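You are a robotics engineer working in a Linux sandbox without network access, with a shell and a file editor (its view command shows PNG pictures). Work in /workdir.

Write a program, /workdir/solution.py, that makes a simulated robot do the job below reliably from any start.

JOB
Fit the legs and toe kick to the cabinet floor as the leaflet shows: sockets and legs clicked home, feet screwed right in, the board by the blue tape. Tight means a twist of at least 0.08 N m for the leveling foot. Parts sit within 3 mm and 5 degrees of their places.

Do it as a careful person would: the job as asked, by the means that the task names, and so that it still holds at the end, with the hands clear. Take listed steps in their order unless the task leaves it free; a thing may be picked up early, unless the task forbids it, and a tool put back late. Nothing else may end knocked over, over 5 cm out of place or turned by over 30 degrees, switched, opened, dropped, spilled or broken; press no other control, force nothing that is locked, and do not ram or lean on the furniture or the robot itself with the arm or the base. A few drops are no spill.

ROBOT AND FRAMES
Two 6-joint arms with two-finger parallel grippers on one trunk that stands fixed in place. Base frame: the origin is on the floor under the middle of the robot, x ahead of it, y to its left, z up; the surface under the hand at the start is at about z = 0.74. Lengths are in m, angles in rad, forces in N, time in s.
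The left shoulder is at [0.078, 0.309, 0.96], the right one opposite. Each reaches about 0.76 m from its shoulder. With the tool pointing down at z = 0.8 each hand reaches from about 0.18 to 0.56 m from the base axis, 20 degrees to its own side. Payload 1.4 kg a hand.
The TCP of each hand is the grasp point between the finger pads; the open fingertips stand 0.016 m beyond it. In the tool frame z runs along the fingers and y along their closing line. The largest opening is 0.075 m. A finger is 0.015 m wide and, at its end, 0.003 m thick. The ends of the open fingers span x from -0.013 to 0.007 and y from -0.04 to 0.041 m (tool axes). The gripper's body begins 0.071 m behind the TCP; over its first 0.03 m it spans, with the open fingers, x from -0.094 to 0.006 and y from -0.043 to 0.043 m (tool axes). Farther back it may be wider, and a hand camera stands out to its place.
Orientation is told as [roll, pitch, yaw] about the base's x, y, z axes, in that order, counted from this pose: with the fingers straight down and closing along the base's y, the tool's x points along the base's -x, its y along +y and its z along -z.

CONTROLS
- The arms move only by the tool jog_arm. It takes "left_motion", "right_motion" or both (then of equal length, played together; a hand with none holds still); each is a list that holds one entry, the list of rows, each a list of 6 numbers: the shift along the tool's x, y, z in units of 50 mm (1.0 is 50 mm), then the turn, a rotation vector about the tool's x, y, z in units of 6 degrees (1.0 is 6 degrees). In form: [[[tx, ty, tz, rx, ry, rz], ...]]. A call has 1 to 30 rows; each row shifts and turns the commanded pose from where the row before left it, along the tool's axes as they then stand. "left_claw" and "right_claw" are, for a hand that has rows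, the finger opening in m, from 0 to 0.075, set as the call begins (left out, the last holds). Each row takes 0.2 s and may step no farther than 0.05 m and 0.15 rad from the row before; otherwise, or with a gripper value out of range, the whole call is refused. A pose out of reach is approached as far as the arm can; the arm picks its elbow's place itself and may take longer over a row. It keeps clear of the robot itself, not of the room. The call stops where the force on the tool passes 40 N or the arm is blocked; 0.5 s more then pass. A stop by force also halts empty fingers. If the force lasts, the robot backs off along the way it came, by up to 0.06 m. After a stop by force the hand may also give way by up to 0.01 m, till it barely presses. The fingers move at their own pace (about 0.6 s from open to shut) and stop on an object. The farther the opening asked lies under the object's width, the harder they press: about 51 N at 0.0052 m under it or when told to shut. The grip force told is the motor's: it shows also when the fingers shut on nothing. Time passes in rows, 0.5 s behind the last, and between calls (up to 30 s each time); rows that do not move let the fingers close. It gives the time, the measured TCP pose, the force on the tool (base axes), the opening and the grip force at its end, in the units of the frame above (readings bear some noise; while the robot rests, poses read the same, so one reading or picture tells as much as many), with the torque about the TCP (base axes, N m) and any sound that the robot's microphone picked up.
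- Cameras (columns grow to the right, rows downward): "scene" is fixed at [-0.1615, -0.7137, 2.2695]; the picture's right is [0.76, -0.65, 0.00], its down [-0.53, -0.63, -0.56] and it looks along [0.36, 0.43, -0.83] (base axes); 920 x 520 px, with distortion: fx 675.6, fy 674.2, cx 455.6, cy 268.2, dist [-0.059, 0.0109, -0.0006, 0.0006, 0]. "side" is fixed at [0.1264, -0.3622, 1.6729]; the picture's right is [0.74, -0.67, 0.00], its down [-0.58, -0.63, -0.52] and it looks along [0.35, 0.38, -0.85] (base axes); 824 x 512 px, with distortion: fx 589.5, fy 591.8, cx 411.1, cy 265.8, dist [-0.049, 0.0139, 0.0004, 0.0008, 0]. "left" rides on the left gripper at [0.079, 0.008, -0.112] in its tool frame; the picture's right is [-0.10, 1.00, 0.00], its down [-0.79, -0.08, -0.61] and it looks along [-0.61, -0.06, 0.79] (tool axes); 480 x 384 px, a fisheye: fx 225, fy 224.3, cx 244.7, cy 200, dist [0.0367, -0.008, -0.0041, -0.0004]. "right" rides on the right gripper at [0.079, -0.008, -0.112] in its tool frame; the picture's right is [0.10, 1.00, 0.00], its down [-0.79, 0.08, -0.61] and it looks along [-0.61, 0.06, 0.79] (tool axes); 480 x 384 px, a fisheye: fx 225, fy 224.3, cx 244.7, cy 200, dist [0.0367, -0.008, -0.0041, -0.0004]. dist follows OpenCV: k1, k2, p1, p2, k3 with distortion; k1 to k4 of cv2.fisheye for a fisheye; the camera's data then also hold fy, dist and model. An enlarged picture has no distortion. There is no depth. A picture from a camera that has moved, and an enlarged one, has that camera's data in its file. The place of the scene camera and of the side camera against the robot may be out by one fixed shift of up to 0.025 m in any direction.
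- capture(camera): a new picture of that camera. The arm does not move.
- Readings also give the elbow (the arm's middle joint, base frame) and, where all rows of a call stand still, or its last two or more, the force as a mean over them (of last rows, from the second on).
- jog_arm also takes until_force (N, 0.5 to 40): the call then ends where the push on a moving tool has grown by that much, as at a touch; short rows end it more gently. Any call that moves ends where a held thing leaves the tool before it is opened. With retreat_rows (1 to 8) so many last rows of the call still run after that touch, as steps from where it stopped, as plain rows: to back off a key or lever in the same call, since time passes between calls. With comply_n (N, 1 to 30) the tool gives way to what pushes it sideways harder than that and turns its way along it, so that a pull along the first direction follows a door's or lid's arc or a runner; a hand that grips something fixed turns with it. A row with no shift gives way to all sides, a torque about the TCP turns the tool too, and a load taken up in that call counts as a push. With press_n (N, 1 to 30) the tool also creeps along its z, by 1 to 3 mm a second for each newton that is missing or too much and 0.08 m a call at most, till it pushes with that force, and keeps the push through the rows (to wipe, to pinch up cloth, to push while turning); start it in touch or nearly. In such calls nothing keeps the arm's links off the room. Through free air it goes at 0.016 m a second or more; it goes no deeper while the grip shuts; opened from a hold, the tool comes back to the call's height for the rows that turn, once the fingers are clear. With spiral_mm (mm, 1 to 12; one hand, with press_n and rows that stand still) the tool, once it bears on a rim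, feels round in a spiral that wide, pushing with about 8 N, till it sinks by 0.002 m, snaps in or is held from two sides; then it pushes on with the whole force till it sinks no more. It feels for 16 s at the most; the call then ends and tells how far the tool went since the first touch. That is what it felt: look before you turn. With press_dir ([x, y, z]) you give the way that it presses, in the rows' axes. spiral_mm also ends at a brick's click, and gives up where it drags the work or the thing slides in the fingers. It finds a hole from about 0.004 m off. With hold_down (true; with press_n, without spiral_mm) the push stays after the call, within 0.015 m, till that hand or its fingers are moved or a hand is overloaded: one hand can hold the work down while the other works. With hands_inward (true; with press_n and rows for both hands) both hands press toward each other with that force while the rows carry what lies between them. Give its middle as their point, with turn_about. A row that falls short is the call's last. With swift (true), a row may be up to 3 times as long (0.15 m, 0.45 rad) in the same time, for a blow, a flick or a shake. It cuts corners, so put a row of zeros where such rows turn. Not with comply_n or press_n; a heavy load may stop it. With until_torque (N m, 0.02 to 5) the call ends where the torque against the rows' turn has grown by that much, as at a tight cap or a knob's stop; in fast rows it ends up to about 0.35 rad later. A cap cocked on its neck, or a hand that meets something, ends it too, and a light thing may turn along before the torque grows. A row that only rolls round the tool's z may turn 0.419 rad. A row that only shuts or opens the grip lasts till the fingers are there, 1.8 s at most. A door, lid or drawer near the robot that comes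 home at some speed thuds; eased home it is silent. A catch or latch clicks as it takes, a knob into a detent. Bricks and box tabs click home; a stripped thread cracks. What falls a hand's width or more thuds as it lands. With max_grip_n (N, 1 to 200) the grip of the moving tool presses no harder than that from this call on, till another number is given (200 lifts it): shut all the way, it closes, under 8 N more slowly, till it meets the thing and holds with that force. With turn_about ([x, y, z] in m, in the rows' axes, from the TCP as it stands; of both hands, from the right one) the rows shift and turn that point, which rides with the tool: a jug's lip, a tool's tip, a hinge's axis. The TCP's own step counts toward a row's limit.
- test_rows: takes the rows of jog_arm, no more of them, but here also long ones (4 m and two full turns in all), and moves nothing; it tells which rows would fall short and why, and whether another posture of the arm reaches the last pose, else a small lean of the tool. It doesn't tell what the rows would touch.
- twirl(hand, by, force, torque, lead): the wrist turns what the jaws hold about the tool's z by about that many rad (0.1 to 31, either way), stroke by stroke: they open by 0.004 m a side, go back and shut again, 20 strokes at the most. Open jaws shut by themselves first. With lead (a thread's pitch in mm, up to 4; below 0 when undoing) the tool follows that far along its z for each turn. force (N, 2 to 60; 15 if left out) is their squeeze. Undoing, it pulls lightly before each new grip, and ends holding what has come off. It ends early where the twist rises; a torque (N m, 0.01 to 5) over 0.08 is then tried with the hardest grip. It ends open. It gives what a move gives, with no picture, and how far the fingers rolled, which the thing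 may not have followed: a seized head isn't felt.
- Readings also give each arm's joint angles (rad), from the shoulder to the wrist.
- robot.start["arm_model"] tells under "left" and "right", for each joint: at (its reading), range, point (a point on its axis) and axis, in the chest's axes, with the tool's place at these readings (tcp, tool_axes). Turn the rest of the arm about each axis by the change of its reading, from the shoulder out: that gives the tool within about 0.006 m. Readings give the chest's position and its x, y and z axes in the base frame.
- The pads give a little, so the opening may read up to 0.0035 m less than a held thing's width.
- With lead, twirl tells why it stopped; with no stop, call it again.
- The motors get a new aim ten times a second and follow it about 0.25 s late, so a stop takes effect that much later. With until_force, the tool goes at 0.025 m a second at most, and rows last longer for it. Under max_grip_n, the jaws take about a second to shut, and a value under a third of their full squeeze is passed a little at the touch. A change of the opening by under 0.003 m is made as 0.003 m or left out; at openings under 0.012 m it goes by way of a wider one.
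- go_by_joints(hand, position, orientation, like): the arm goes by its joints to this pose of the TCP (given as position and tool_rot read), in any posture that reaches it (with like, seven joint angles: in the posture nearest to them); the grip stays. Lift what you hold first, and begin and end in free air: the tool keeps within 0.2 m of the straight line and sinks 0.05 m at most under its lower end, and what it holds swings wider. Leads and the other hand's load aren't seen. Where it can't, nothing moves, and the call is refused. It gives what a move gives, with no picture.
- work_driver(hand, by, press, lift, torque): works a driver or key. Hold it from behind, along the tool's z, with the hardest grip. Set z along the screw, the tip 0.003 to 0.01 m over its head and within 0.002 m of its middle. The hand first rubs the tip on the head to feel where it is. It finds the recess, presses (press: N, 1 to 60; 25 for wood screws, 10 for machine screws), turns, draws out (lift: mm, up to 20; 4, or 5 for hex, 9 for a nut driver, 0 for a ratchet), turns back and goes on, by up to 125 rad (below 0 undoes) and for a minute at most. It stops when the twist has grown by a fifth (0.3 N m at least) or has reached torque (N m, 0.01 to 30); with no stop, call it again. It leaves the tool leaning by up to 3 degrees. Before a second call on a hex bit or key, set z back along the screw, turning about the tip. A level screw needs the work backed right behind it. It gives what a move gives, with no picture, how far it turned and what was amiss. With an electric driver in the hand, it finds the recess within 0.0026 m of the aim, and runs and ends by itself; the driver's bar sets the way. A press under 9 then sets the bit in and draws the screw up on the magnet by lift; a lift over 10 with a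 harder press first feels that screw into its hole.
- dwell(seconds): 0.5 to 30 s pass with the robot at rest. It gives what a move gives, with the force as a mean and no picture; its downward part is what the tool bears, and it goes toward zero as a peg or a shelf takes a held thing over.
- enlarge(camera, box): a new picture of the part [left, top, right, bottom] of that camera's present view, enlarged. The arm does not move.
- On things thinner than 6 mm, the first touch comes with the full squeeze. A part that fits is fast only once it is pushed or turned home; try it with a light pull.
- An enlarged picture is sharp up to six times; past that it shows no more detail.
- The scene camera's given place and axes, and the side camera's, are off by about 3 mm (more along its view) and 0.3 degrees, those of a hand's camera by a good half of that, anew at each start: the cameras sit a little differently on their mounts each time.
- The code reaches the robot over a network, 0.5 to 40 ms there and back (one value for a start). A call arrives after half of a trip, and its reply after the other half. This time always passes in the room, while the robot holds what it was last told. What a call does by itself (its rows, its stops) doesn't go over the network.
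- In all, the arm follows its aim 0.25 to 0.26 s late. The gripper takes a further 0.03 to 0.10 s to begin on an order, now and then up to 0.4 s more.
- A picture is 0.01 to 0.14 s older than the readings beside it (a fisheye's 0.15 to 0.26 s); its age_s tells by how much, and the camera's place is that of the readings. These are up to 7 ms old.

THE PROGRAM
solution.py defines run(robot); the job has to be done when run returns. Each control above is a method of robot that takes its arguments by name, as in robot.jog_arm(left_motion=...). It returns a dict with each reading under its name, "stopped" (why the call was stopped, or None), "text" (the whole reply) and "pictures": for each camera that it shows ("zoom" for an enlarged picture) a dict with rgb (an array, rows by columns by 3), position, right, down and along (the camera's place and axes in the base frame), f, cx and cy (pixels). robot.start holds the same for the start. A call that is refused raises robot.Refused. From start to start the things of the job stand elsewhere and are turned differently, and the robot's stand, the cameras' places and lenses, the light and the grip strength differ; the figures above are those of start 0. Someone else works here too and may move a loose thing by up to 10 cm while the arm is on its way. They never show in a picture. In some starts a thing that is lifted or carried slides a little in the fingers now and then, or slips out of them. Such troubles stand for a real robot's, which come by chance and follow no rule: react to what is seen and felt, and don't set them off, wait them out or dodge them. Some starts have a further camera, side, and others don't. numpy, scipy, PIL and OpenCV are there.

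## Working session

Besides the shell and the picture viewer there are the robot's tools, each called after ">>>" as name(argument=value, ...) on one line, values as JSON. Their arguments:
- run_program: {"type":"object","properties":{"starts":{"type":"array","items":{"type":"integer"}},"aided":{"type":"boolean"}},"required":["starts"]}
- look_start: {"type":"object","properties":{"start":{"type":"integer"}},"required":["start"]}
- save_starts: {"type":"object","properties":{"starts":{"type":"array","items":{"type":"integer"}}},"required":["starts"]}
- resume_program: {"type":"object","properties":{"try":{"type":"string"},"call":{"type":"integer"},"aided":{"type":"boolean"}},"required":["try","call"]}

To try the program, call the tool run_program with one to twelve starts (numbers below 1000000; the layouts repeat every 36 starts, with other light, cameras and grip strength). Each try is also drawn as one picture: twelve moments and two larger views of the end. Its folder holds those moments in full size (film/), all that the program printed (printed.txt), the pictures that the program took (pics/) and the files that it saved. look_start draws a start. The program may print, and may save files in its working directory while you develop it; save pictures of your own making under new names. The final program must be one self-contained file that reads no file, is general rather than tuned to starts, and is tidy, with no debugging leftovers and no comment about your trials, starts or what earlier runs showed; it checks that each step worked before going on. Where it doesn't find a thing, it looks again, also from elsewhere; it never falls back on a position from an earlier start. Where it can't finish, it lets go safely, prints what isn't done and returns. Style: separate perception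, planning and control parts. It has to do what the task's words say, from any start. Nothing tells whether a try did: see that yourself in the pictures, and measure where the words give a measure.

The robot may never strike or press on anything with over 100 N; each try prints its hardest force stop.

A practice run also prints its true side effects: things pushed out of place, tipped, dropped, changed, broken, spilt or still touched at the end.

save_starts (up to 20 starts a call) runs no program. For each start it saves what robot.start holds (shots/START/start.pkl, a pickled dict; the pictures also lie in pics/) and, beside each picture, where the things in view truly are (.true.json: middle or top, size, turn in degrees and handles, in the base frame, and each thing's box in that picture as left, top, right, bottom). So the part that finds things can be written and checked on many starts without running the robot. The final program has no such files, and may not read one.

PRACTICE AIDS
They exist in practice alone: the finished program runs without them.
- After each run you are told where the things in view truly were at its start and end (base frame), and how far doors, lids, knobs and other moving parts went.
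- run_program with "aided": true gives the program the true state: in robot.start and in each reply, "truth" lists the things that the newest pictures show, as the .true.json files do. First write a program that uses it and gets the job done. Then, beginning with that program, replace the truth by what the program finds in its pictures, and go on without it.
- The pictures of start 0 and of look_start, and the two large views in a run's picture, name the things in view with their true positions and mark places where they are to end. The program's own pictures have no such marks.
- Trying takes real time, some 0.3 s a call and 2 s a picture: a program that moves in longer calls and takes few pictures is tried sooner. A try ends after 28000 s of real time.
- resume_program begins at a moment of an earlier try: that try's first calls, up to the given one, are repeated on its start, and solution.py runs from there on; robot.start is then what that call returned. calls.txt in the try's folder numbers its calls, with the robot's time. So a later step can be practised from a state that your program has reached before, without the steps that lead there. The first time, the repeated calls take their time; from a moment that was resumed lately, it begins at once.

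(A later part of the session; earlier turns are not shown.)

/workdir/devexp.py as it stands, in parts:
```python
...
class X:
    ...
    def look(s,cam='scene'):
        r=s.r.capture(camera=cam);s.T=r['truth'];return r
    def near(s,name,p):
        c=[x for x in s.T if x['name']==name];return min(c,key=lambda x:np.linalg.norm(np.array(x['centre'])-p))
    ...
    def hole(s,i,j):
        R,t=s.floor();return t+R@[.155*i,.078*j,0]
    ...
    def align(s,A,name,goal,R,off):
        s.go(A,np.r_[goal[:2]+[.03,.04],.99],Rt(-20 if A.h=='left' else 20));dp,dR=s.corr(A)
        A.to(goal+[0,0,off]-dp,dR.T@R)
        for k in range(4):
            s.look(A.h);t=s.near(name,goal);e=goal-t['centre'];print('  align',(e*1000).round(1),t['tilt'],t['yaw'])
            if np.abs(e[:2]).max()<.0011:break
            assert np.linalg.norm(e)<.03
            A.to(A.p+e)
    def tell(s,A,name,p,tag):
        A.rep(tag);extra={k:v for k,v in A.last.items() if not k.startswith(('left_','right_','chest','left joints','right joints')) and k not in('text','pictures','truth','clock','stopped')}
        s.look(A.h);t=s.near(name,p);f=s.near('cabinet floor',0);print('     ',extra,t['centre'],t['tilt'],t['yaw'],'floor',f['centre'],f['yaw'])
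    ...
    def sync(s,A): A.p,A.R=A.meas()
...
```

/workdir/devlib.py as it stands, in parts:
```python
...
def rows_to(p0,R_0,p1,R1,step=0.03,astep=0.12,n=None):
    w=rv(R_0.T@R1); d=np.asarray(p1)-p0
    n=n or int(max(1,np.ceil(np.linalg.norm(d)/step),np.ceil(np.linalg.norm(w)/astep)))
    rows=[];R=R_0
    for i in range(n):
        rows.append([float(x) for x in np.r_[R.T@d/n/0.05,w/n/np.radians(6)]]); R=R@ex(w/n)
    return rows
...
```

```bash
cd /workdir; cut -c1-200 runs/011_start25/printed.txt | head -32; tail -14 runs/011_start25/calls.txt; sed -i 's/s.go(A,np.r_\[goal\[:2\]+\[.03,.04\],.99\]/s.go(A,np.r_[goal[:2]+[.0,-.05],.97]/' devexp.py
```

```text
corr 187 [ 0.0037 -0.0211 -0.0027] [-3.2  3.8  2.5] [0.0006 0.0002 0.0008]
shut t 70.8 p [0.3027 0.6119 0.814 ] err [-1.6 -2.2  1.3] [ 0.1  0.1 -0.3] F [-0.9, 0.5, 2.4] T [-0.04, -0.04, 0.0] w 0.0303 49.8 
corr 185 [ 0.0074  0.0142 -0.0026] [4.2 2.5 2.7] [0.0005 0.0009 0.0004]
  align [-5.3 -5.3  4. ] 3 -132.0
  align [-4.3 -4.3  4. ] 4 -133.0
  align [3.7 1.7 5. ] 3 -133.0
  align [2.7 5.7 2. ] 2 -132.0
leg0 t 81.9 p [0.256  0.0338 0.8625] err [-1.2 -1.3  0.9] [-0.  -0.1  0.3] F [0.9, -1.0, 0.1] T [0.01, -0.02, 0.02] w 0.0303 49.4 
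      {} [0.267, 0.051, 0.829] 2 -132.0 floor [0.343, 0.208, 0.749] -89.0
leg1 t 82.7 p [0.256  0.0332 0.8612] err [-1.2 -1.9  2.6] [-0.1 -0.2  0.3] F [-0.9, -0.2, -0.6] T [0.04, -0.01, 0.02] w 0.0303 49.7 
      {} [0.267, 0.051, 0.829] 2 -132.0 floor [0.343, 0.208, 0.749] -89.0
leg2 t 83.4 p [0.2557 0.0337 0.8578] err [-1.5 -1.4  2.2] [-0.1 -0.2  0.2] F [-0.3, 1.1, 1.4] T [0.04, 0.02, 0.0] w 0.0303 49.2 
      {} [0.267, 0.051, 0.825] 2 -132.0 floor [0.343, 0.208, 0.749] -89.0
leg3 t 84.1 p [0.2554 0.0344 0.8547] err [-1.8 -0.7  2.1] [-0.  -0.1  0.2] F [-0.8, 0.5, 1.5] T [0.02, 0.0, 0.05] w 0.0303 49.5 
      {} [0.266, 0.052, 0.822] 2 -132.0 floor [0.343, 0.208, 0.749] -89.0
leg4 t 84.9 p [0.2555 0.0338 0.8519] err [-1.7 -1.3  2.3] [0.1 0.1 0.2] F [-0.4, 1.2, 0.7] T [0.02, -0.01, 0.0] w 0.0303 49.3 
      {} [0.267, 0.051, 0.819] 2 -132.0 floor [0.343, 0.208, 0.749] -89.0
leg5 t 85.6 p [0.2559 0.0341 0.8491] err [-1.3 -1.   2.5] [0.1 0.1 0.2] F [0.3, 0.5, 0.0] T [0.0, 0.0, 0.04] w 0.0303 49.8 
      {} [0.267, 0.051, 0.817] 2 -132.0 floor [0.343, 0.208, 0.749] -89.0
leg6 t 86.4 p [0.2554 0.0338 0.8461] err [-1.8 -1.3  2.5] [-0.   0.1  0.2] F [-1.3, 0.5, 0.8] T [0.02, 0.0, 0.01] w 0.0303 49.2 
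      {} [0.267, 0.051, 0.814] 2 -132.0 floor [0.343, 0.208, 0.749] -89.0
leg7 t 87.1 p [0.2557 0.0342 0.8423] err [-1.5 -0.9  1.7] [-0.1  0.   0.2] F [-0.3, -0.1, 0.4] T [0.01, 0.04, 0.0] w 0.0303 49.0 
      {} [0.267, 0.051, 0.81] 2 -132.0 floor [0.343, 0.208, 0.749] -89.0
leg8 t 87.9 p [0.2558 0.0341 0.8397] err [-1.4 -1.   2.1] [-0.   0.1  0.2] F [-0.8, 0.2, 1.2] T [0.02, 0.05, 0.0] w 0.0303 48.9 
      {} [0.267, 0.051, 0.807] 2 -132.0 floor [0.343, 0.208, 0.749] -89.0
leg9 t 88.6 p [0.2558 0.0339 0.8371] err [-1.4 -1.2  2.5] [0.  0.2 0.2] F [0.1, -0.3, 0.9] T [0.01, -0.02, -0.01] w 0.0303 49.9 
      {} [0.266, 0.051, 0.805] 2 -132.0 floor [0.343, 0.208, 0.749] -89.0
leg10 t 89.3 p [0.2548 0.034  0.8361] err [-2.4 -1.1  4.5] [-0.   0.1  0.1] F [2.6, -0.7, 10.2] T [0.03, 0.03, 0.01] w 0.0303 49.3 
      {} [0.266, 0.052, 0.804] 2 -132.0 floor [0.343, 0.208, 0.749] -89.0
leg11 t 90.1 p [0.255  0.0343 0.8353] err [-2.2 -0.8  6.7] [-0.1  0.2  0.2] F [1.7, -1.9, 14.0] T [0.05, -0.05, 0.0] w 0.0303 49.7 
      {} [0.266, 0.052, 0.804] 2 -132.0 floor [0.343, 0.208, 0.749] -89.0
leg12 t 90.8 p [0.2547 0.034  0.834 ] err [-2.5 -1.1  8.4] [-0.2  0.2  0.2] F [1.8, -1.0, 17.3] T [0.06, 0.17, 0.02] w 0.0303 48.7 
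123 99.5 s jog_arm
124 99.5 s capture
125 100.2 s jog_arm
126 102.7 s jog_arm
127 102.7 s capture
128 104.3 s jog_arm
129 106.4 s jog_arm
130 108.3 s jog_arm
131 109.7 s jog_arm
132 111.0 s jog_arm
133 111.7 s jog_arm
134 111.7 s capture
135 113.3 s jog_arm
136 113.3 s capture
```

```bash
cd /workdir; cat > solution.py <<'E'
import sys; sys.path.insert(0,'/workdir')
from devexp import *
def run(robot):
    x=X(robot);L,R=x.A['left'],x.A['right']
    x.look();h=x.hole(1,-1)
    x.align(R,'leveling foot',h+[0,0,.085+.019+.004],Rt(50,0),.02)
    for k in range(10):
        R.to(R.p-[0,0,.003],step=.004);x.tell(R,'leveling foot',h,'foot%d'%k)
        if R.last['right_force'][2]>8 or 'heard' in R.last:break
    for k in range(6):
        R.last=robot.twirl(hand='right',by=6.28,lead=3,torque=0.15);x.tell(R,'leveling foot',h,'twirl');print(R.last['text'][:900])
E
```

```text
(no output)
```

>>> resume_program(try="011_start25", call=131, aided=true)

```text
start 25: the program crashed; ended at 113 s after 5 calls; force stops 0; side effects: lg foot2 is still touched; picture: runs/012_start25/film.png
truly, at the start (base frame, m): cabinet floor middle [0.343, 0.208, 0.749], turned -89.0 degrees; toe kick clip middle [0.293, -0.177, 0.755], turned -7.0 degrees; toe kick clip middle [0.423, -0.229, 0.755], turned 13.0 degrees; toe kick board middle [0.518, 0.22, 0.784], turned -90.0 degrees; leg socket middle [0.223, 0.488, 0.763], turned -90.0 degrees; cabinet leg middle [0.223, 0.569, 0.756], turned 154.0 degrees; leveling foot middle [0.206, -0.201, 0.759], turned 23.0 degrees; leg socket middle [0.308, 0.488, 0.763], turned -90.0 degrees; cabinet leg middle [0.308, 0.593, 0.78], turned -60.0 degrees; leveling foot middle [0.539, -0.126, 0.759], turned 10.0 degrees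; leg socket middle [0.393, 0.488, 0.763], turned -90.0 degrees; cabinet leg middle [0.369, 0.613, 0.756], turned -84.0 degrees; leveling foot middle [0.392, -0.048, 0.759], turned -90.0 degrees; leg socket middle [0.478, 0.488, 0.763], turned -90.0 degrees; cabinet leg middle [0.549, 0.563, 0.756], turned -28.0 degrees; leveling foot middle [0.477, -0.048, 0.759], turned -90.0 degrees
truly, at the end (base frame, m): cabinet floor middle [0.343, 0.208, 0.749], turned -89.0 degrees; toe kick clip middle [0.266, 0.062, 0.778], turned 1.0 degrees; toe kick clip middle [0.423, -0.229, 0.755], turned 13.0 degrees; toe kick board middle [0.518, 0.22, 0.784], turned -90.0 degrees; leg socket middle [0.223, 0.488, 0.763], turned -90.0 degrees; cabinet leg middle [0.223, 0.569, 0.756], turned 154.0 degrees; leveling foot middle [0.206, -0.201, 0.759], turned 23.0 degrees; leg socket middle [0.267, 0.052, 0.767], turned -119.0 degrees; cabinet leg middle [0.267, 0.052, 0.803], turned -132.0 degrees; leveling foot middle [0.539, -0.126, 0.759], turned 10.0 degrees; leg socket middle [0.393, 0.488, 0.763], turned -90.0 degrees; cabinet leg middle [0.369, 0.613, 0.756], turned -84.0 degrees; leveling foot middle [0.268, 0.012, 0.866], turned -69.0 degrees; leg socket middle [0.478, 0.488, 0.763], turned -90.0 degrees; cabinet leg middle [0.549, 0.563, 0.756], turned -28.0 degrees; leveling foot middle [0.477, -0.048, 0.759], turned -90.0 degrees
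corr 121 [ 0.0078  0.0302 -0.0021] [-6.8 -0.2  1.1] [0.0006 0.0006 0.0006]
  align [-0.3 39.7  0. ] 4 -69.0
Traceback (most recent call last):
  File "solution.py", line 6, in run
    x.align(R,'leveling foot',h+[0,0,.085+.019+.004],Rt(50,0),.02)
    ~~~~~~~^^^^^^^^^^^^^^^^^^^^^^^^^^^^^^^^^^^^^^^^^^^^^^^^^^^^^^^
  File "/workdir/devexp.py", line 25, in align
    assert np.linalg.norm(e)<.03
           ^^^^^^^^^^^^^^^^^^^^^
AssertionError
```

```bash
cd /workdir; cut -c1-420 runs/012_start25/printed.txt | head -120
```

```text
corr 121 [ 0.0078  0.0302 -0.0021] [-6.8 -0.2  1.1] [0.0006 0.0006 0.0006]
  align [-0.3 39.7  0. ] 4 -69.0
Traceback (most recent call last):
  File "solution.py", line 6, in run
    x.align(R,'leveling foot',h+[0,0,.085+.019+.004],Rt(50,0),.02)
    ~~~~~~~^^^^^^^^^^^^^^^^^^^^^^^^^^^^^^^^^^^^^^^^^^^^^^^^^^^^^^^
  File "/workdir/devexp.py", line 25, in align
    assert np.linalg.norm(e)<.03
           ^^^^^^^^^^^^^^^^^^^^^
AssertionError
```

```bash
cd /workdir; sed -i 's/assert np.linalg.norm(e)<.03/assert np.linalg.norm(e)<.06/; s/for k in range(4):\n            s.look(A.h)/XX/' devexp.py; sed -i 's/x.align(R,.leveling foot.,h+\[0,0,.085+.019+.004\],Rt(50,0),.02)/x.corr=lambda A:(np.array([.008,-.007,-.002]),ex(np.radians([-3.1,-.3,.5])));x.align(R,"leveling foot",h+[0,0,.085+.019+.004],Rt(50,0),.02)/' solution.py; cat solution.py
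```

```text
import sys; sys.path.insert(0,'/workdir')
from devexp import *
def run(robot):
    x=X(robot);L,R=x.A['left'],x.A['right']
    x.look();h=x.hole(1,-1)
    x.corr=lambda A:(np.array([.008,-.007,-.002]),ex(np.radians([-3.1,-.3,.5])));x.align(R,"leveling foot",h+[0,0,.085+.019+.004],Rt(50,0),.02)
    for k in range(10):
        R.to(R.p-[0,0,.003],step=.004);x.tell(R,'leveling foot',h,'foot%d'%k)
        if R.last['right_force'][2]>8 or 'heard' in R.last:break
    for k in range(6):
        R.last=robot.twirl(hand='right',by=6.28,lead=3,torque=0.15);x.tell(R,'leveling foot',h,'twirl');print(R.last['text'][:900])
```

>>> resume_program(try="011_start25", call=131, aided=true)

```text
start 25: the program ran to its end; ended at 208 s after 36 calls; force stops 0; side effects: none; picture: runs/013_start25/film.png
truly, at the start (base frame, m): cabinet floor middle [0.343, 0.208, 0.749], turned -89.0 degrees; toe kick clip middle [0.293, -0.177, 0.755], turned -7.0 degrees; toe kick clip middle [0.423, -0.229, 0.755], turned 13.0 degrees; toe kick board middle [0.518, 0.22, 0.784], turned -90.0 degrees; leg socket middle [0.223, 0.488, 0.763], turned -90.0 degrees; cabinet leg middle [0.223, 0.569, 0.756], turned 154.0 degrees; leveling foot middle [0.206, -0.201, 0.759], turned 23.0 degrees; leg socket middle [0.308, 0.488, 0.763], turned -90.0 degrees; cabinet leg middle [0.308, 0.593, 0.78], turned -60.0 degrees; leveling foot middle [0.539, -0.126, 0.759], turned 10.0 degrees; leg socket middle [0.393, 0.488, 0.763], turned -90.0 degrees; cabinet leg middle [0.369, 0.613, 0.756], turned -84.0 degrees; leveling foot middle [0.392, -0.048, 0.759], turned -90.0 degrees; leg socket middle [0.478, 0.488, 0.763], turned -90.0 degrees; cabinet leg middle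 [0.549, 0.563, 0.756], turned -28.0 degrees; leveling foot middle [0.477, -0.048, 0.759], turned -90.0 degrees
truly, at the end (base frame, m): cabinet floor middle [0.344, 0.208, 0.749], turned -89.0 degrees; toe kick clip middle [0.267, 0.062, 0.778], turned 1.0 degrees; toe kick clip middle [0.423, -0.229, 0.755], turned 13.0 degrees; toe kick board middle [0.518, 0.22, 0.784], turned -90.0 degrees; leg socket middle [0.223, 0.488, 0.763], turned -90.0 degrees; cabinet leg middle [0.223, 0.569, 0.756], turned 154.0 degrees; leveling foot middle [0.206, -0.201, 0.759], turned 23.0 degrees; leg socket middle [0.268, 0.052, 0.767], turned -120.0 degrees; cabinet leg middle [0.268, 0.052, 0.803], turned -132.0 degrees; leveling foot middle [0.539, -0.126, 0.759], turned 10.0 degrees; leg socket middle [0.393, 0.488, 0.763], turned -90.0 degrees; cabinet leg middle [0.369, 0.613, 0.756], turned -84.0 degrees; leveling foot middle [0.268, 0.051, 0.843], turned 87.0 degrees; leg socket middle [0.478, 0.488, 0.763], turned -90.0 degrees; cabinet leg middle [0.549, 0.563, 0.756], turned -28.0 degrees; leveling foot middle [0.477, -0.048, 0.759], turned -90.0 degrees
1.529, -0.213]
right_elbow: [0.149, -0.132, 1.162]
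chest position: [-0.0001, -0.0, 0.9599]
chest axes: [[1.0, 0.0, 0.0], [0.0, 1.0, 0.0], [0.0, 0.0, 1.0]]
fingers rolled: 0.0
strokes: 0
stopped: the jaws are shut, and hold nothing
twirl t 206.3 p [0.2553 0.0647 0.8787] err [-1.9  2.7 14.7] [ 1.6 -1.7 24.9] F [0.4, -1.5, -0.5] T [0.01, 0.05, 0.0] w 0.0 13.0 the jaws are shut, and hold nothing
      {'fingers rolled': 0.0, 'strokes': 0} [0.268, 0.051, 0.843] 0 87.0 floor [0.344, 0.208, 0.749] -89.0
clock: 206.3
left_position: [0.2989, 0.4496, 0.9698]
left_tool_rot: [-0.005, 0.002, 0.004]
left_force: [0.2, -0.7, -0.2]
left_mean force: [-0.13, 0.04, -0.02]
left_wrist_torque: [-0.01, 0.0, -0.02]
left_width: 0.0703
left_gripper_force: 0.0
left_joint angles: [-0.489, 0.187, 0.0, 1.662, 1.297, 1.567, -0.485]
left_elbow: [0.121, 0.3319, 1.2191]
right_position: [0.2553, 0.0647, 0.8787]
right_tool_rot: [0.026, -0.077, 1.298]
right_force: [0.4, -1.5, -0.5]
right_mean force: [-0.39, -0.71, 0.07]
right_wrist_torque: [0.01, 0.05, 0.0]
right_width: 0.0
right_gripper_force: 13.0
right_joint angles: [1.086, 0.702, 0.0, 1.267, 1.101, 1.529, -0.213]
right_elbow: [0.149, -0.1309, 1.1621]
chest position: [-0.0001, -0.0, 0.9599]
chest axes: [[1.0, 0.0, 0.0], [0.0, 1.0, 0.0], [0.0, 0.0, 1.0]]
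fingers rolled: 0.0
strokes: 0
stopped: the jaws are shut, and hold nothing
twirl t 208.3 p [0.2553 0.0647 0.8787] err [-1.9  2.7 14.7] [ 1.6 -1.7 24.9] F [-0.7, -0.3, 0.5] T [0.02, -0.01, 0.0] w 0.0 13.0 the jaws are shut, and hold nothing
      {'fingers rolled': 0.0, 'strokes': 0} [0.268, 0.051, 0.843] 0 87.0 floor [0.344, 0.208, 0.749] -89.0
clock: 208.3
left_position: [0.2989, 0.4496, 0.9698]
left_tool_rot: [-0.005, 0.002, 0.004]
left_force: [-0.3, 0.5, -0.4]
left_mean force: [0.04, -0.05, -0.1]
left_wrist_torque: [-0.02, 0.01, 0.0]
left_width: 0.0703
left_gripper_force: 0.0
left_joint angles: [-0.489, 0.187, 0.0, 1.662, 1.297, 1.567, -0.485]
left_elbow: [0.121, 0.3319, 1.2191]
right_position: [0.2553, 0.0647, 0.8787]
right_tool_rot: [0.026, -0.077, 1.298]
right_force: [-0.7, -0.3, 0.5]
right_mean force: [-0.48, -0.69, 0.13]
right_wrist_torque: [0.02, -0.01, 0.0]
right_width: 0.0
right_gripper_force: 13.0
right_joint angles: [1.086, 0.703, 0.0, 1.267, 1.101, 1.529, -0.213]
right_elbow: [0.149, -0.131, 1.1609]
chest position: [-0.0001, -0.0, 0.9599]
chest axes: [[1.0, 0.0, 0.0], [0.0, 1.0, 0.0], [0.0, 0.0, 1.0]]
fingers rolled: 0.0
strokes: 0
stopped: the jaws are shut, and hold nothing
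```

```bash
cd /workdir; cut -c1-520 runs/013_start25/printed.txt | head -150
```

```text
  align [-0.3  4.7  0. ] 2 -69.0
  align [-2.3 -1.3  0. ] 2 -69.0
  align [0.7 0.7 3. ] 2 -68.0
foot0 t 115.0 p [0.2569 0.0608 0.8882] err [-0.3 -1.2  3.2] [-0.1 -0.  -0.1] F [-0.7, -1.6, -1.3] T [-0.05, 0.02, 0.02] w 0.05 50.0 
      {} [0.267, 0.051, 0.862] 1 -68.0 floor [0.343, 0.208, 0.749] -89.0
foot1 t 115.7 p [0.2567 0.0611 0.8856] err [-0.5 -0.9  3.6] [ 0.1 -0.1 -0.1] F [2.1, 1.8, 0.3] T [-0.01, 0.03, 0.02] w 0.05 49.4 
      {} [0.267, 0.051, 0.859] 2 -68.0 floor [0.343, 0.208, 0.749] -89.0
foot2 t 116.5 p [0.2565 0.0609 0.8832] err [-0.7 -1.1  4.2] [ 0.1 -0.1 -0.1] F [1.0, 1.3, -0.1] T [-0.01, 0.0, 0.0] w 0.05 50.0 
      {} [0.267, 0.051, 0.857] 1 -68.0 floor [0.343, 0.208, 0.749] -89.0
foot3 t 117.2 p [0.2565 0.061  0.8808] err [-0.7 -1.   4.8] [ 0.1 -0.1 -0.1] F [0.9, 1.9, 0.3] T [-0.03, 0.0, 0.03] w 0.05 50.2 
      {} [0.267, 0.051, 0.854] 2 -68.0 floor [0.343, 0.208, 0.749] -89.0
foot4 t 118.0 p [0.257  0.0613 0.8786] err [-0.2 -0.7  5.6] [ 0.1 -0.2 -0.1] F [0.6, 1.0, 1.3] T [-0.03, 0.02, 0.0] w 0.05 50.0 
      {} [0.267, 0.052, 0.852] 2 -68.0 floor [0.343, 0.208, 0.749] -89.0
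foot5 t 118.7 p [0.257  0.0614 0.8758] err [-0.2 -0.6  5.8] [ 0.1 -0.2 -0.1] F [0.2, -0.3, 0.5] T [-0.05, -0.03, -0.05] w 0.05 50.1 
      {} [0.267, 0.052, 0.85] 2 -68.0 floor [0.343, 0.208, 0.749] -89.0
foot6 t 119.5 p [0.2566 0.062  0.8734] err [-0.6  0.   6.4] [ 0.4  0.1 -0.2] F [1.2, 3.0, 5.3] T [0.04, 0.18, -0.02] w 0.05 50.0 
      {} [0.266, 0.052, 0.847] 1 -68.0 floor [0.344, 0.208, 0.749] -89.0
foot7 t 120.2 p [0.2561 0.0622 0.8729] err [-1.1  0.2  8.9] [ 0.4  0.1 -0.1] F [3.0, 2.5, 8.7] T [0.0, 0.18, 0.01] w 0.05 49.4 
      {} [0.266, 0.052, 0.847] 1 -68.0 floor [0.344, 0.208, 0.749] -89.0
twirl t 163.8 p [0.2589 0.0644 0.8777] err [ 1.7  2.4 13.7] [  0.5   3.1 -58.5] F [-1.6, -2.6, -0.5] T [0.03, 0.02, -0.01] w 0.0644 0.0 
      {'fingers rolled': 6.283, 'strokes': 6} [0.267, 0.053, 0.844] 1 -66.0 floor [0.344, 0.208, 0.749] -89.0
clock: 163.8
left_position: [0.2991, 0.4496, 0.9699]
left_tool_rot: [-0.006, 0.0, 0.005]
left_force: [-0.5, -0.5, 0.2]
left_mean force: [-0.14, -0.17, -0.23]
left_wrist_torque: [0.01, -0.03, 0.05]
left_width: 0.0703
left_gripper_force: 0.1
left_joint angles: [-0.489, 0.185, 0.0, 1.662, 1.297, 1.567, -0.483]
left_elbow: [0.121, 0.3319, 1.2191]
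right_position: [0.2589, 0.0644, 0.8777]
right_tool_rot: [0.065, 0.007, -0.159]
right_force: [-1.6, -2.6, -0.5]
right_mean force: [-0.96, -1.74, 0.54]
right_wrist_torque: [0.03, 0.02, -0.01]
right_width: 0.0644
right_gripper_force: 0.0
right_joint angles: [0.962, 0.62, 0.0, 1.422, 1.045, 1.538, 1.122]
right_elbow: [0.1591, -0.1579, 1.175]
chest position: [-0.0001, -0.0, 0.9599]
chest axes: [[1.0, 0.0, 0.0], [0.0, 1.0, 0.0], [0.0, 0.0, 1.0]]
fingers rolled: 6.283
strokes: 6
twirl t 200.2 p [0.2553 0.0647 0.8788] err [-1.9  2.7 14.8] [ 1.6 -1.7 24.9] F [0.1, -0.9, -0.9] T [0.01, 0.01, 0.02] w 0.0 12.5 the grip shut on nothing
      {'fingers rolled': 3.665, 'strokes': 2} [0.268, 0.051, 0.843] 0 87.0 floor [0.344, 0.208, 0.749] -89.0
clock: 200.2
left_position: [0.299, 0.4496, 0.9698]
left_tool_rot: [-0.005, 0.002, 0.004]
left_force: [-0.1, 0.5, -0.2]
left_mean force: [-0.14, -0.25, -0.01]
left_wrist_torque: [0.0, 0.01, -0.01]
left_width: 0.0703
left_gripper_force: 0.0
left_joint angles: [-0.489, 0.187, 0.0, 1.662, 1.297, 1.567, -0.485]
left_elbow: [0.121, 0.3319, 1.2191]
right_position: [0.2553, 0.0647, 0.8788]
right_tool_rot: [0.026, -0.077, 1.298]
right_force: [0.1, -0.9, -0.9]
right_mean force: [-0.83, -1.25, 0.13]
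right_wrist_torque: [0.01, 0.01, 0.02]
right_width: 0.0
right_gripper_force: 12.5
right_joint angles: [1.086, 0.702, 0.0, 1.267, 1.101, 1.529, -0.213]
right_elbow: [0.149, -0.132, 1.162]
chest position: [-0.0001, -0.0, 0.9599]
chest axes: [[1.0, 0.0, 0.0], [0.0, 1.0, 0.0], [0.0, 0.0, 1.0]]
fingers rolled: 3.665
strokes: 2
stopped: the grip shut on nothing
twirl t 202.2 p [0.2553 0.0647 0.8788] err [-1.9  2.7 14.8] [ 1.6 -1.7 24.9] F [-0.5, -1.5, -0.3] T [0.01, 0.0, 0.0] w 0.0 12.4 the jaws are shut, and hold nothing
      {'fingers rolled': 0.0, 'strokes': 0} [0.268, 0.051, 0.843] 0 87.0 floor [0.344, 0.208, 0.749] -89.0
clock: 202.2
left_position: [0.299, 0.4496, 0.9698]
left_tool_rot: [-0.005, 0.002, 0.004]
left_force: [0.4, -0.2, 0.0]
left_mean force: [0.04, 0.08, -0.07]
left_wrist_torque: [0.0, 0.0, 0.0]
left_width: 0.0703
left_gripper_force: 0.1
left_joint angles: [-0.489, 0.187, 0.0, 1.662, 1.297, 1.567, -0.485]
left_elbow: [0.121, 0.3319, 1.2191]
right_position: [0.2553, 0.0647, 0.8788]
right_tool_rot: [0.026, -0.077, 1.298]
right_force: [-0.5, -1.5, -0.3]
right_mean force: [-0.59, -1.0, 0.1]
right_wrist_torque: [0.01, 0.0, 0.0]
right_width: 0.0
right_gripper_force: 12.4
right_joint angles: [1.086, 0.702, 0.0, 1.267, 1.101, 1.529, -0.213]
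right_elbow: [0.149, -0.132, 1.162]
chest position: [-0.0001, -0.0, 0.9599]
chest axes: [[1.0, 0.0, 0.0], [0.0, 1.0, 0.0], [0.0, 0.0, 1.0]]
fingers rolled: 0.0
strokes: 0
stopped: the jaws are shut, and hold nothing
twirl t 204.3 p [0.2553 0.0647 0.8788] err [-1.9  2.7 14.8] [ 1.6 -1.7 24.9] F [-0.1, -1.1, -0.3] T [0.04, 0.02, 0.01] w 0.0 11.9 the jaws are shut, and hold nothing
      {'fingers rolled': 0.0, 'strokes': 0} [0.268, 0.051, 0.843] 0 87.0 floor [0.344, 0.208, 0.749] -89.0
clock: 204.3
left_position: [0.2989, 0.4496, 0.9698]
left_tool_rot: [-0.005, 0.002, 0.004]
left_force: [-0.3, -0.5, 1.0]
left_mean force: [-0.26, -0.06, -0.05]
left_wrist_torque: [0.01, 0.01, 0.04]
left_width: 0.0703
left_gripper_force: 0.1
left_joint angles: [-0.489, 0.187, 0.0, 1.662, 1.297, 1.567, -0.485]
left_elbow: [0.121, 0.3319, 1.2191]
right_position: [0.2553, 0.0647, 0.8788]
right_tool_rot: [0.026, -0.077, 1.298]
right_force: [-0.1, -1.1, -0.3]
right_mean force: [-0.71, -0.86, 0.35]
right_wrist_torque: [0.04, 0.02, 0.01]
right_width: 0.0
right_gripper_force: 11.9
right_joint angles: [1.086, 0.702, 0.0, 1.267, 1.101, 1.529, -0.213]
right_elbow: [0.149, -0.132, 1.162]
chest position: [-0.0001, -0.0, 0.9599]
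chest axes: [[1.0, 0.0, 0.0], [0.0, 1.0, 0.0], [0.0, 0.0, 1.0]]
fingers rolled: 0.0
strokes: 0
stopped: the jaws are shut, and hold nothing
twirl t 206.3 p [0.2553 0.0647 0.8787] err [-1.9  2.7 14.7] [ 1.6 -1.7 24.9] F [0.4, -1.5, -0.5] T [0.01, 0.05, 0.0] w 0.0 13.0 the jaws are shut, and hold nothing
      {'fingers rolled': 0.0, 'strokes': 0} [0.268, 0.051, 0.843] 0 87.0 floor [0.344, 0.208, 0.749] -89.0
clock: 206.3
left_position: [0.2989, 0.4496, 0.9698]
left_tool_rot: [-0.005, 0.002, 0.004]
left_force: [0.2, -0.7, -0.2]
left_mean force: [-0.13, 0.04, -0.02]
left_wrist_torque: [-0.01, 0.0, -0.02]
left_width: 0.0703
left_gripper_force: 0.0
left_joint angles: [-0.489, 0.187, 0.0, 1.662, 1.297, 1.567, -0.485]
left_elbow: [0.121, 0.3319, 1.2191]
right_position: [0.2553, 0.0647, 0.8787]
right_tool_rot: [0.026, -0.077, 1.298]
right_force: [0.4, -1.5, -0.5]
right_mean force: [-0.39, -0.71, 0.07]
right_wrist_torque: [0.01, 0.05, 0.0]
right_width: 0.0
right_gripper_force: 13.0
right_joint angles: [1.086, 0.702, 0.0, 1.267, 1.101, 1.529, -0.213]
right_elbow: [0.149, -0.1309, 1.1621]
chest position: [-0.0001, -0.0, 0.9599]
chest axes: [[1.0, 0.0, 0.0], [0.0, 1.0, 0.0], [0.0, 0.0, 1.0]]
fingers rolled: 0.0
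strokes: 0
stopped: the jaws are shut, and hold nothing
twirl t 208.3 p [0.2553 0.0647 0.8787] err [-1.9  2.7 14.7] [ 1.6 -1.7 24.9] F [-0.7, -0.3, 0.5] T [0.02, -0.01, 0.0] w 0.0 13.0 the jaws are shut, and hold nothing
      {'fingers rolled': 0.0, 'strokes': 0} [0.268, 0.051, 0.843] 0 87.0 floor [0.344, 0.208, 0.749] -89.0
```

```bash
cd /workdir; tail -32 runs/013_start25/calls.txt | head -22; cat > solution.py <<'E'
import sys; sys.path.insert(0,'/workdir')
from devexp import *
def run(robot):
    x=X(robot);L,R=x.A['left'],x.A['right']
    x.look();h=x.hole(1,-1)
    R.rep('start')
    R.jog([[0]*6]*3,claw=.068);R.rep('open');x.sync(R)
    R.to(R.p-[0,0,.013]);x.tell(R,'leveling foot',h,'lower')
    p0=R.p.copy();C=ex(np.radians([-3.1,-.3,.5])).T
    def turn(a0,a1,**k):
        n=int(np.ceil(abs(a1-a0)/8));rows=[];p,Q=R.p,R.R
        for a in np.linspace(a0,a1,n+1)[1:]:
            Q1=C@Rt(a);rows+=rows_to(p,Q,p0,Q1,n=1);p,Q=p0,Q1
        r=R.jog(rows,**k)
        if r['stopped']:x.sync(R)
        else:R.p,R.R=p,Q
        return r
    R.to(p0,C@Rt(50))
    turn(50,110)
    for k in range(12):
        R.jog([[0]*6]*1,claw=0,max_grip_n=15 if k<10 else 200);R.rep('shut')
        for a in (110,70,30):
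            turn(a,a-40);x.tell(R,'leveling foot',h,'stroke %d'%k)
        t=x.near('cabinet leg',h);u=x.near('leg socket',h);print('leg',t['yaw'],'socket',u['yaw'])
        R.jog([[0]*6]*1,claw=.066);p0[2]-=.001*(k<9)
        turn(-10,110)
E
```

```text
136 113.5 s jog_arm
137 113.5 s capture
138 114.2 s jog_arm
139 114.2 s capture
140 115.0 s jog_arm
141 115.0 s capture
142 115.7 s jog_arm
143 115.7 s capture
144 116.5 s jog_arm
145 116.5 s capture
146 117.2 s jog_arm
147 117.2 s capture
148 118.0 s jog_arm
149 118.0 s capture
150 118.7 s jog_arm
151 118.7 s capture
152 119.5 s jog_arm
153 119.5 s capture
154 120.2 s jog_arm
155 120.2 s capture
156 163.8 s twirl
157 163.8 s capture
```

>>> resume_program(try="013_start25", call=155, aided=true)

```text
start 25: the program ran to its end; ended at 256 s after 114 calls; force stops 0; side effects: none; picture: runs/014_start25/film.png
truly, at the start (base frame, m): cabinet floor middle [0.343, 0.208, 0.749], turned -89.0 degrees; toe kick clip middle [0.293, -0.177, 0.755], turned -7.0 degrees; toe kick clip middle [0.423, -0.229, 0.755], turned 13.0 degrees; toe kick board middle [0.518, 0.22, 0.784], turned -90.0 degrees; leg socket middle [0.223, 0.488, 0.763], turned -90.0 degrees; cabinet leg middle [0.223, 0.569, 0.756], turned 154.0 degrees; leveling foot middle [0.206, -0.201, 0.759], turned 23.0 degrees; leg socket middle [0.308, 0.488, 0.763], turned -90.0 degrees; cabinet leg middle [0.308, 0.593, 0.78], turned -60.0 degrees; leveling foot middle [0.539, -0.126, 0.759], turned 10.0 degrees; leg socket middle [0.393, 0.488, 0.763], turned -90.0 degrees; cabinet leg middle [0.369, 0.613, 0.756], turned -84.0 degrees; leveling foot middle [0.392, -0.048, 0.759], turned -90.0 degrees; leg socket middle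 [0.478, 0.488, 0.763], turned -90.0 degrees; cabinet leg middle [0.549, 0.563, 0.756], turned -28.0 degrees; leveling foot middle [0.477, -0.048, 0.759], turned -90.0 degrees
truly, at the end (base frame, m): cabinet floor middle [0.344, 0.208, 0.749], turned -89.0 degrees; toe kick clip middle [0.264, 0.062, 0.778], turned 16.0 degrees; toe kick clip middle [0.423, -0.229, 0.755], turned 13.0 degrees; toe kick board middle [0.518, 0.22, 0.784], turned -90.0 degrees; leg socket middle [0.223, 0.488, 0.763], turned -90.0 degrees; cabinet leg middle [0.223, 0.569, 0.756], turned 154.0 degrees; leveling foot middle [0.206, -0.201, 0.759], turned 23.0 degrees; leg socket middle [0.268, 0.052, 0.767], turned -105.0 degrees; cabinet leg middle [0.267, 0.053, 0.804], turned -117.0 degrees; leveling foot middle [0.539, -0.126, 0.759], turned 10.0 degrees; leg socket middle [0.393, 0.488, 0.763], turned -90.0 degrees; cabinet leg middle [0.369, 0.613, 0.756], turned -84.0 degrees; leveling foot middle [0.267, 0.054, 0.839], turned -54.0 degrees; leg socket middle [0.478, 0.488, 0.763], turned -90.0 degrees; cabinet leg middle [0.549, 0.563, 0.756], turned -28.0 degrees; leveling foot middle [0.477, -0.048, 0.759], turned -90.0 degrees
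6 ] err [1.7 2.9 7.6] [ 0.2 -0.5  1. ] F [2.7, 1.7, 4.4] T [-0.02, -0.06, 0.12] w 0.05 14.3 
      {} [0.266, 0.053, 0.839] 1 -60.0 floor [0.344, 0.208, 0.749] -89.0
leg -135.0 socket -122.0
shut t 225.2 p [0.2557 0.0616 0.8533] err [-0.3  0.8  5.9] [-0.1 -0.1 -0. ] F [-1.5, -2.8, -0.4] T [0.0, 0.03, -0.03] w 0.05 9.3 
stroke 9 t 227.2 p [0.2574 0.0622 0.8542] err [1.4 1.4 6.8] [ 0.3 -0.   0.7] F [-2.7, -3.6, 0.2] T [0.06, -0.02, 0.11] w 0.0496 14.2 
      {} [0.266, 0.054, 0.839] 2 -97.0 floor [0.344, 0.208, 0.749] -89.0
stroke 9 t 228.8 p [0.2586 0.0634 0.8548] err [2.6 2.6 7.4] [ 0.6 -0.6  1. ] F [1.4, 4.3, 2.1] T [-0.02, -0.03, 0.14] w 0.0496 14.9 
      {} [0.267, 0.054, 0.839] 1 -137.0 floor [0.344, 0.208, 0.749] -89.0
stroke 9 t 230.4 p [0.2575 0.0643 0.8557] err [1.5 3.5 8.3] [ 0.5 -0.6  1.3] F [2.4, 3.5, 3.4] T [0.02, -0.02, 0.2] w 0.0496 13.6 
      {} [0.267, 0.053, 0.839] 1 -177.0 floor [0.344, 0.208, 0.749] -89.0
leg 117.0 socket 129.0
shut t 236.3 p [0.2556 0.0619 0.8544] err [-0.4  1.1  7. ] [-0.2 -0.1 -0.1] F [2.3, 3.7, -0.4] T [-0.03, 0.13, -0.03] w 0.0496 49.2 
stroke 10 t 237.8 p [0.2564 0.0615 0.8547] err [0.4 0.7 7.3] [-0.2 -0.2  1.1] F [-2.0, -3.7, -0.1] T [0.02, 0.01, 0.12] w 0.0496 50.1 
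      {} [0.265, 0.053, 0.839] 2 145.0 floor [0.344, 0.208, 0.749] -89.0
stroke 10 t 239.5 p [0.257  0.0629 0.8557] err [1.  2.1 8.3] [ 0.2 -0.1  1. ] F [3.5, 3.9, 1.1] T [-0.01, -0.03, 0.16] w 0.0496 49.9 
      {} [0.266, 0.054, 0.839] 2 105.0 floor [0.344, 0.208, 0.749] -89.0
stroke 10 t 241.0 p [0.2581 0.064  0.8567] err [2.1 3.2 9.3] [ 0.8 -0.6  1. ] F [3.3, 2.5, 3.8] T [-0.01, -0.1, 0.16] w 0.0496 50.5 
      {} [0.267, 0.053, 0.839] 1 65.0 floor [0.344, 0.208, 0.749] -89.0
leg 1.0 socket 14.0
shut t 246.9 p [0.2558 0.0612 0.8539] err [-0.2  0.4  6.5] [-0.3  0.2 -0.1] F [2.2, 1.8, 0.6] T [-0.01, 0.08, -0.01] w 0.05 50.1 
stroke 11 t 248.4 p [0.2563 0.0616 0.8544] err [0.3 0.8 7. ] [-0.2  0.   1.3] F [-1.3, -3.2, 0.8] T [0.0, 0.02, 0.13] w 0.05 50.2 
      {} [0.265, 0.054, 0.84] 2 27.0 floor [0.344, 0.208, 0.749] -89.0
stroke 11 t 250.1 p [0.2567 0.0635 0.855 ] err [0.7 2.7 7.6] [ 0.4 -0.   0.9] F [2.3, 2.5, 1.2] T [0.0, -0.01, 0.12] w 0.05 49.7 
      {} [0.266, 0.054, 0.839] 2 -14.0 floor [0.344, 0.208, 0.749] -89.0
stroke 11 t 251.6 p [0.2573 0.0645 0.856 ] err [1.3 3.7 8.6] [ 0.7 -0.6  1.1] F [1.3, 0.9, 4.0] T [0.06, -0.08, 0.14] w 0.05 50.1 
      {} [0.267, 0.054, 0.839] 1 -54.0 floor [0.344, 0.208, 0.749] -89.0
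leg -117.0 socket -105.0
```

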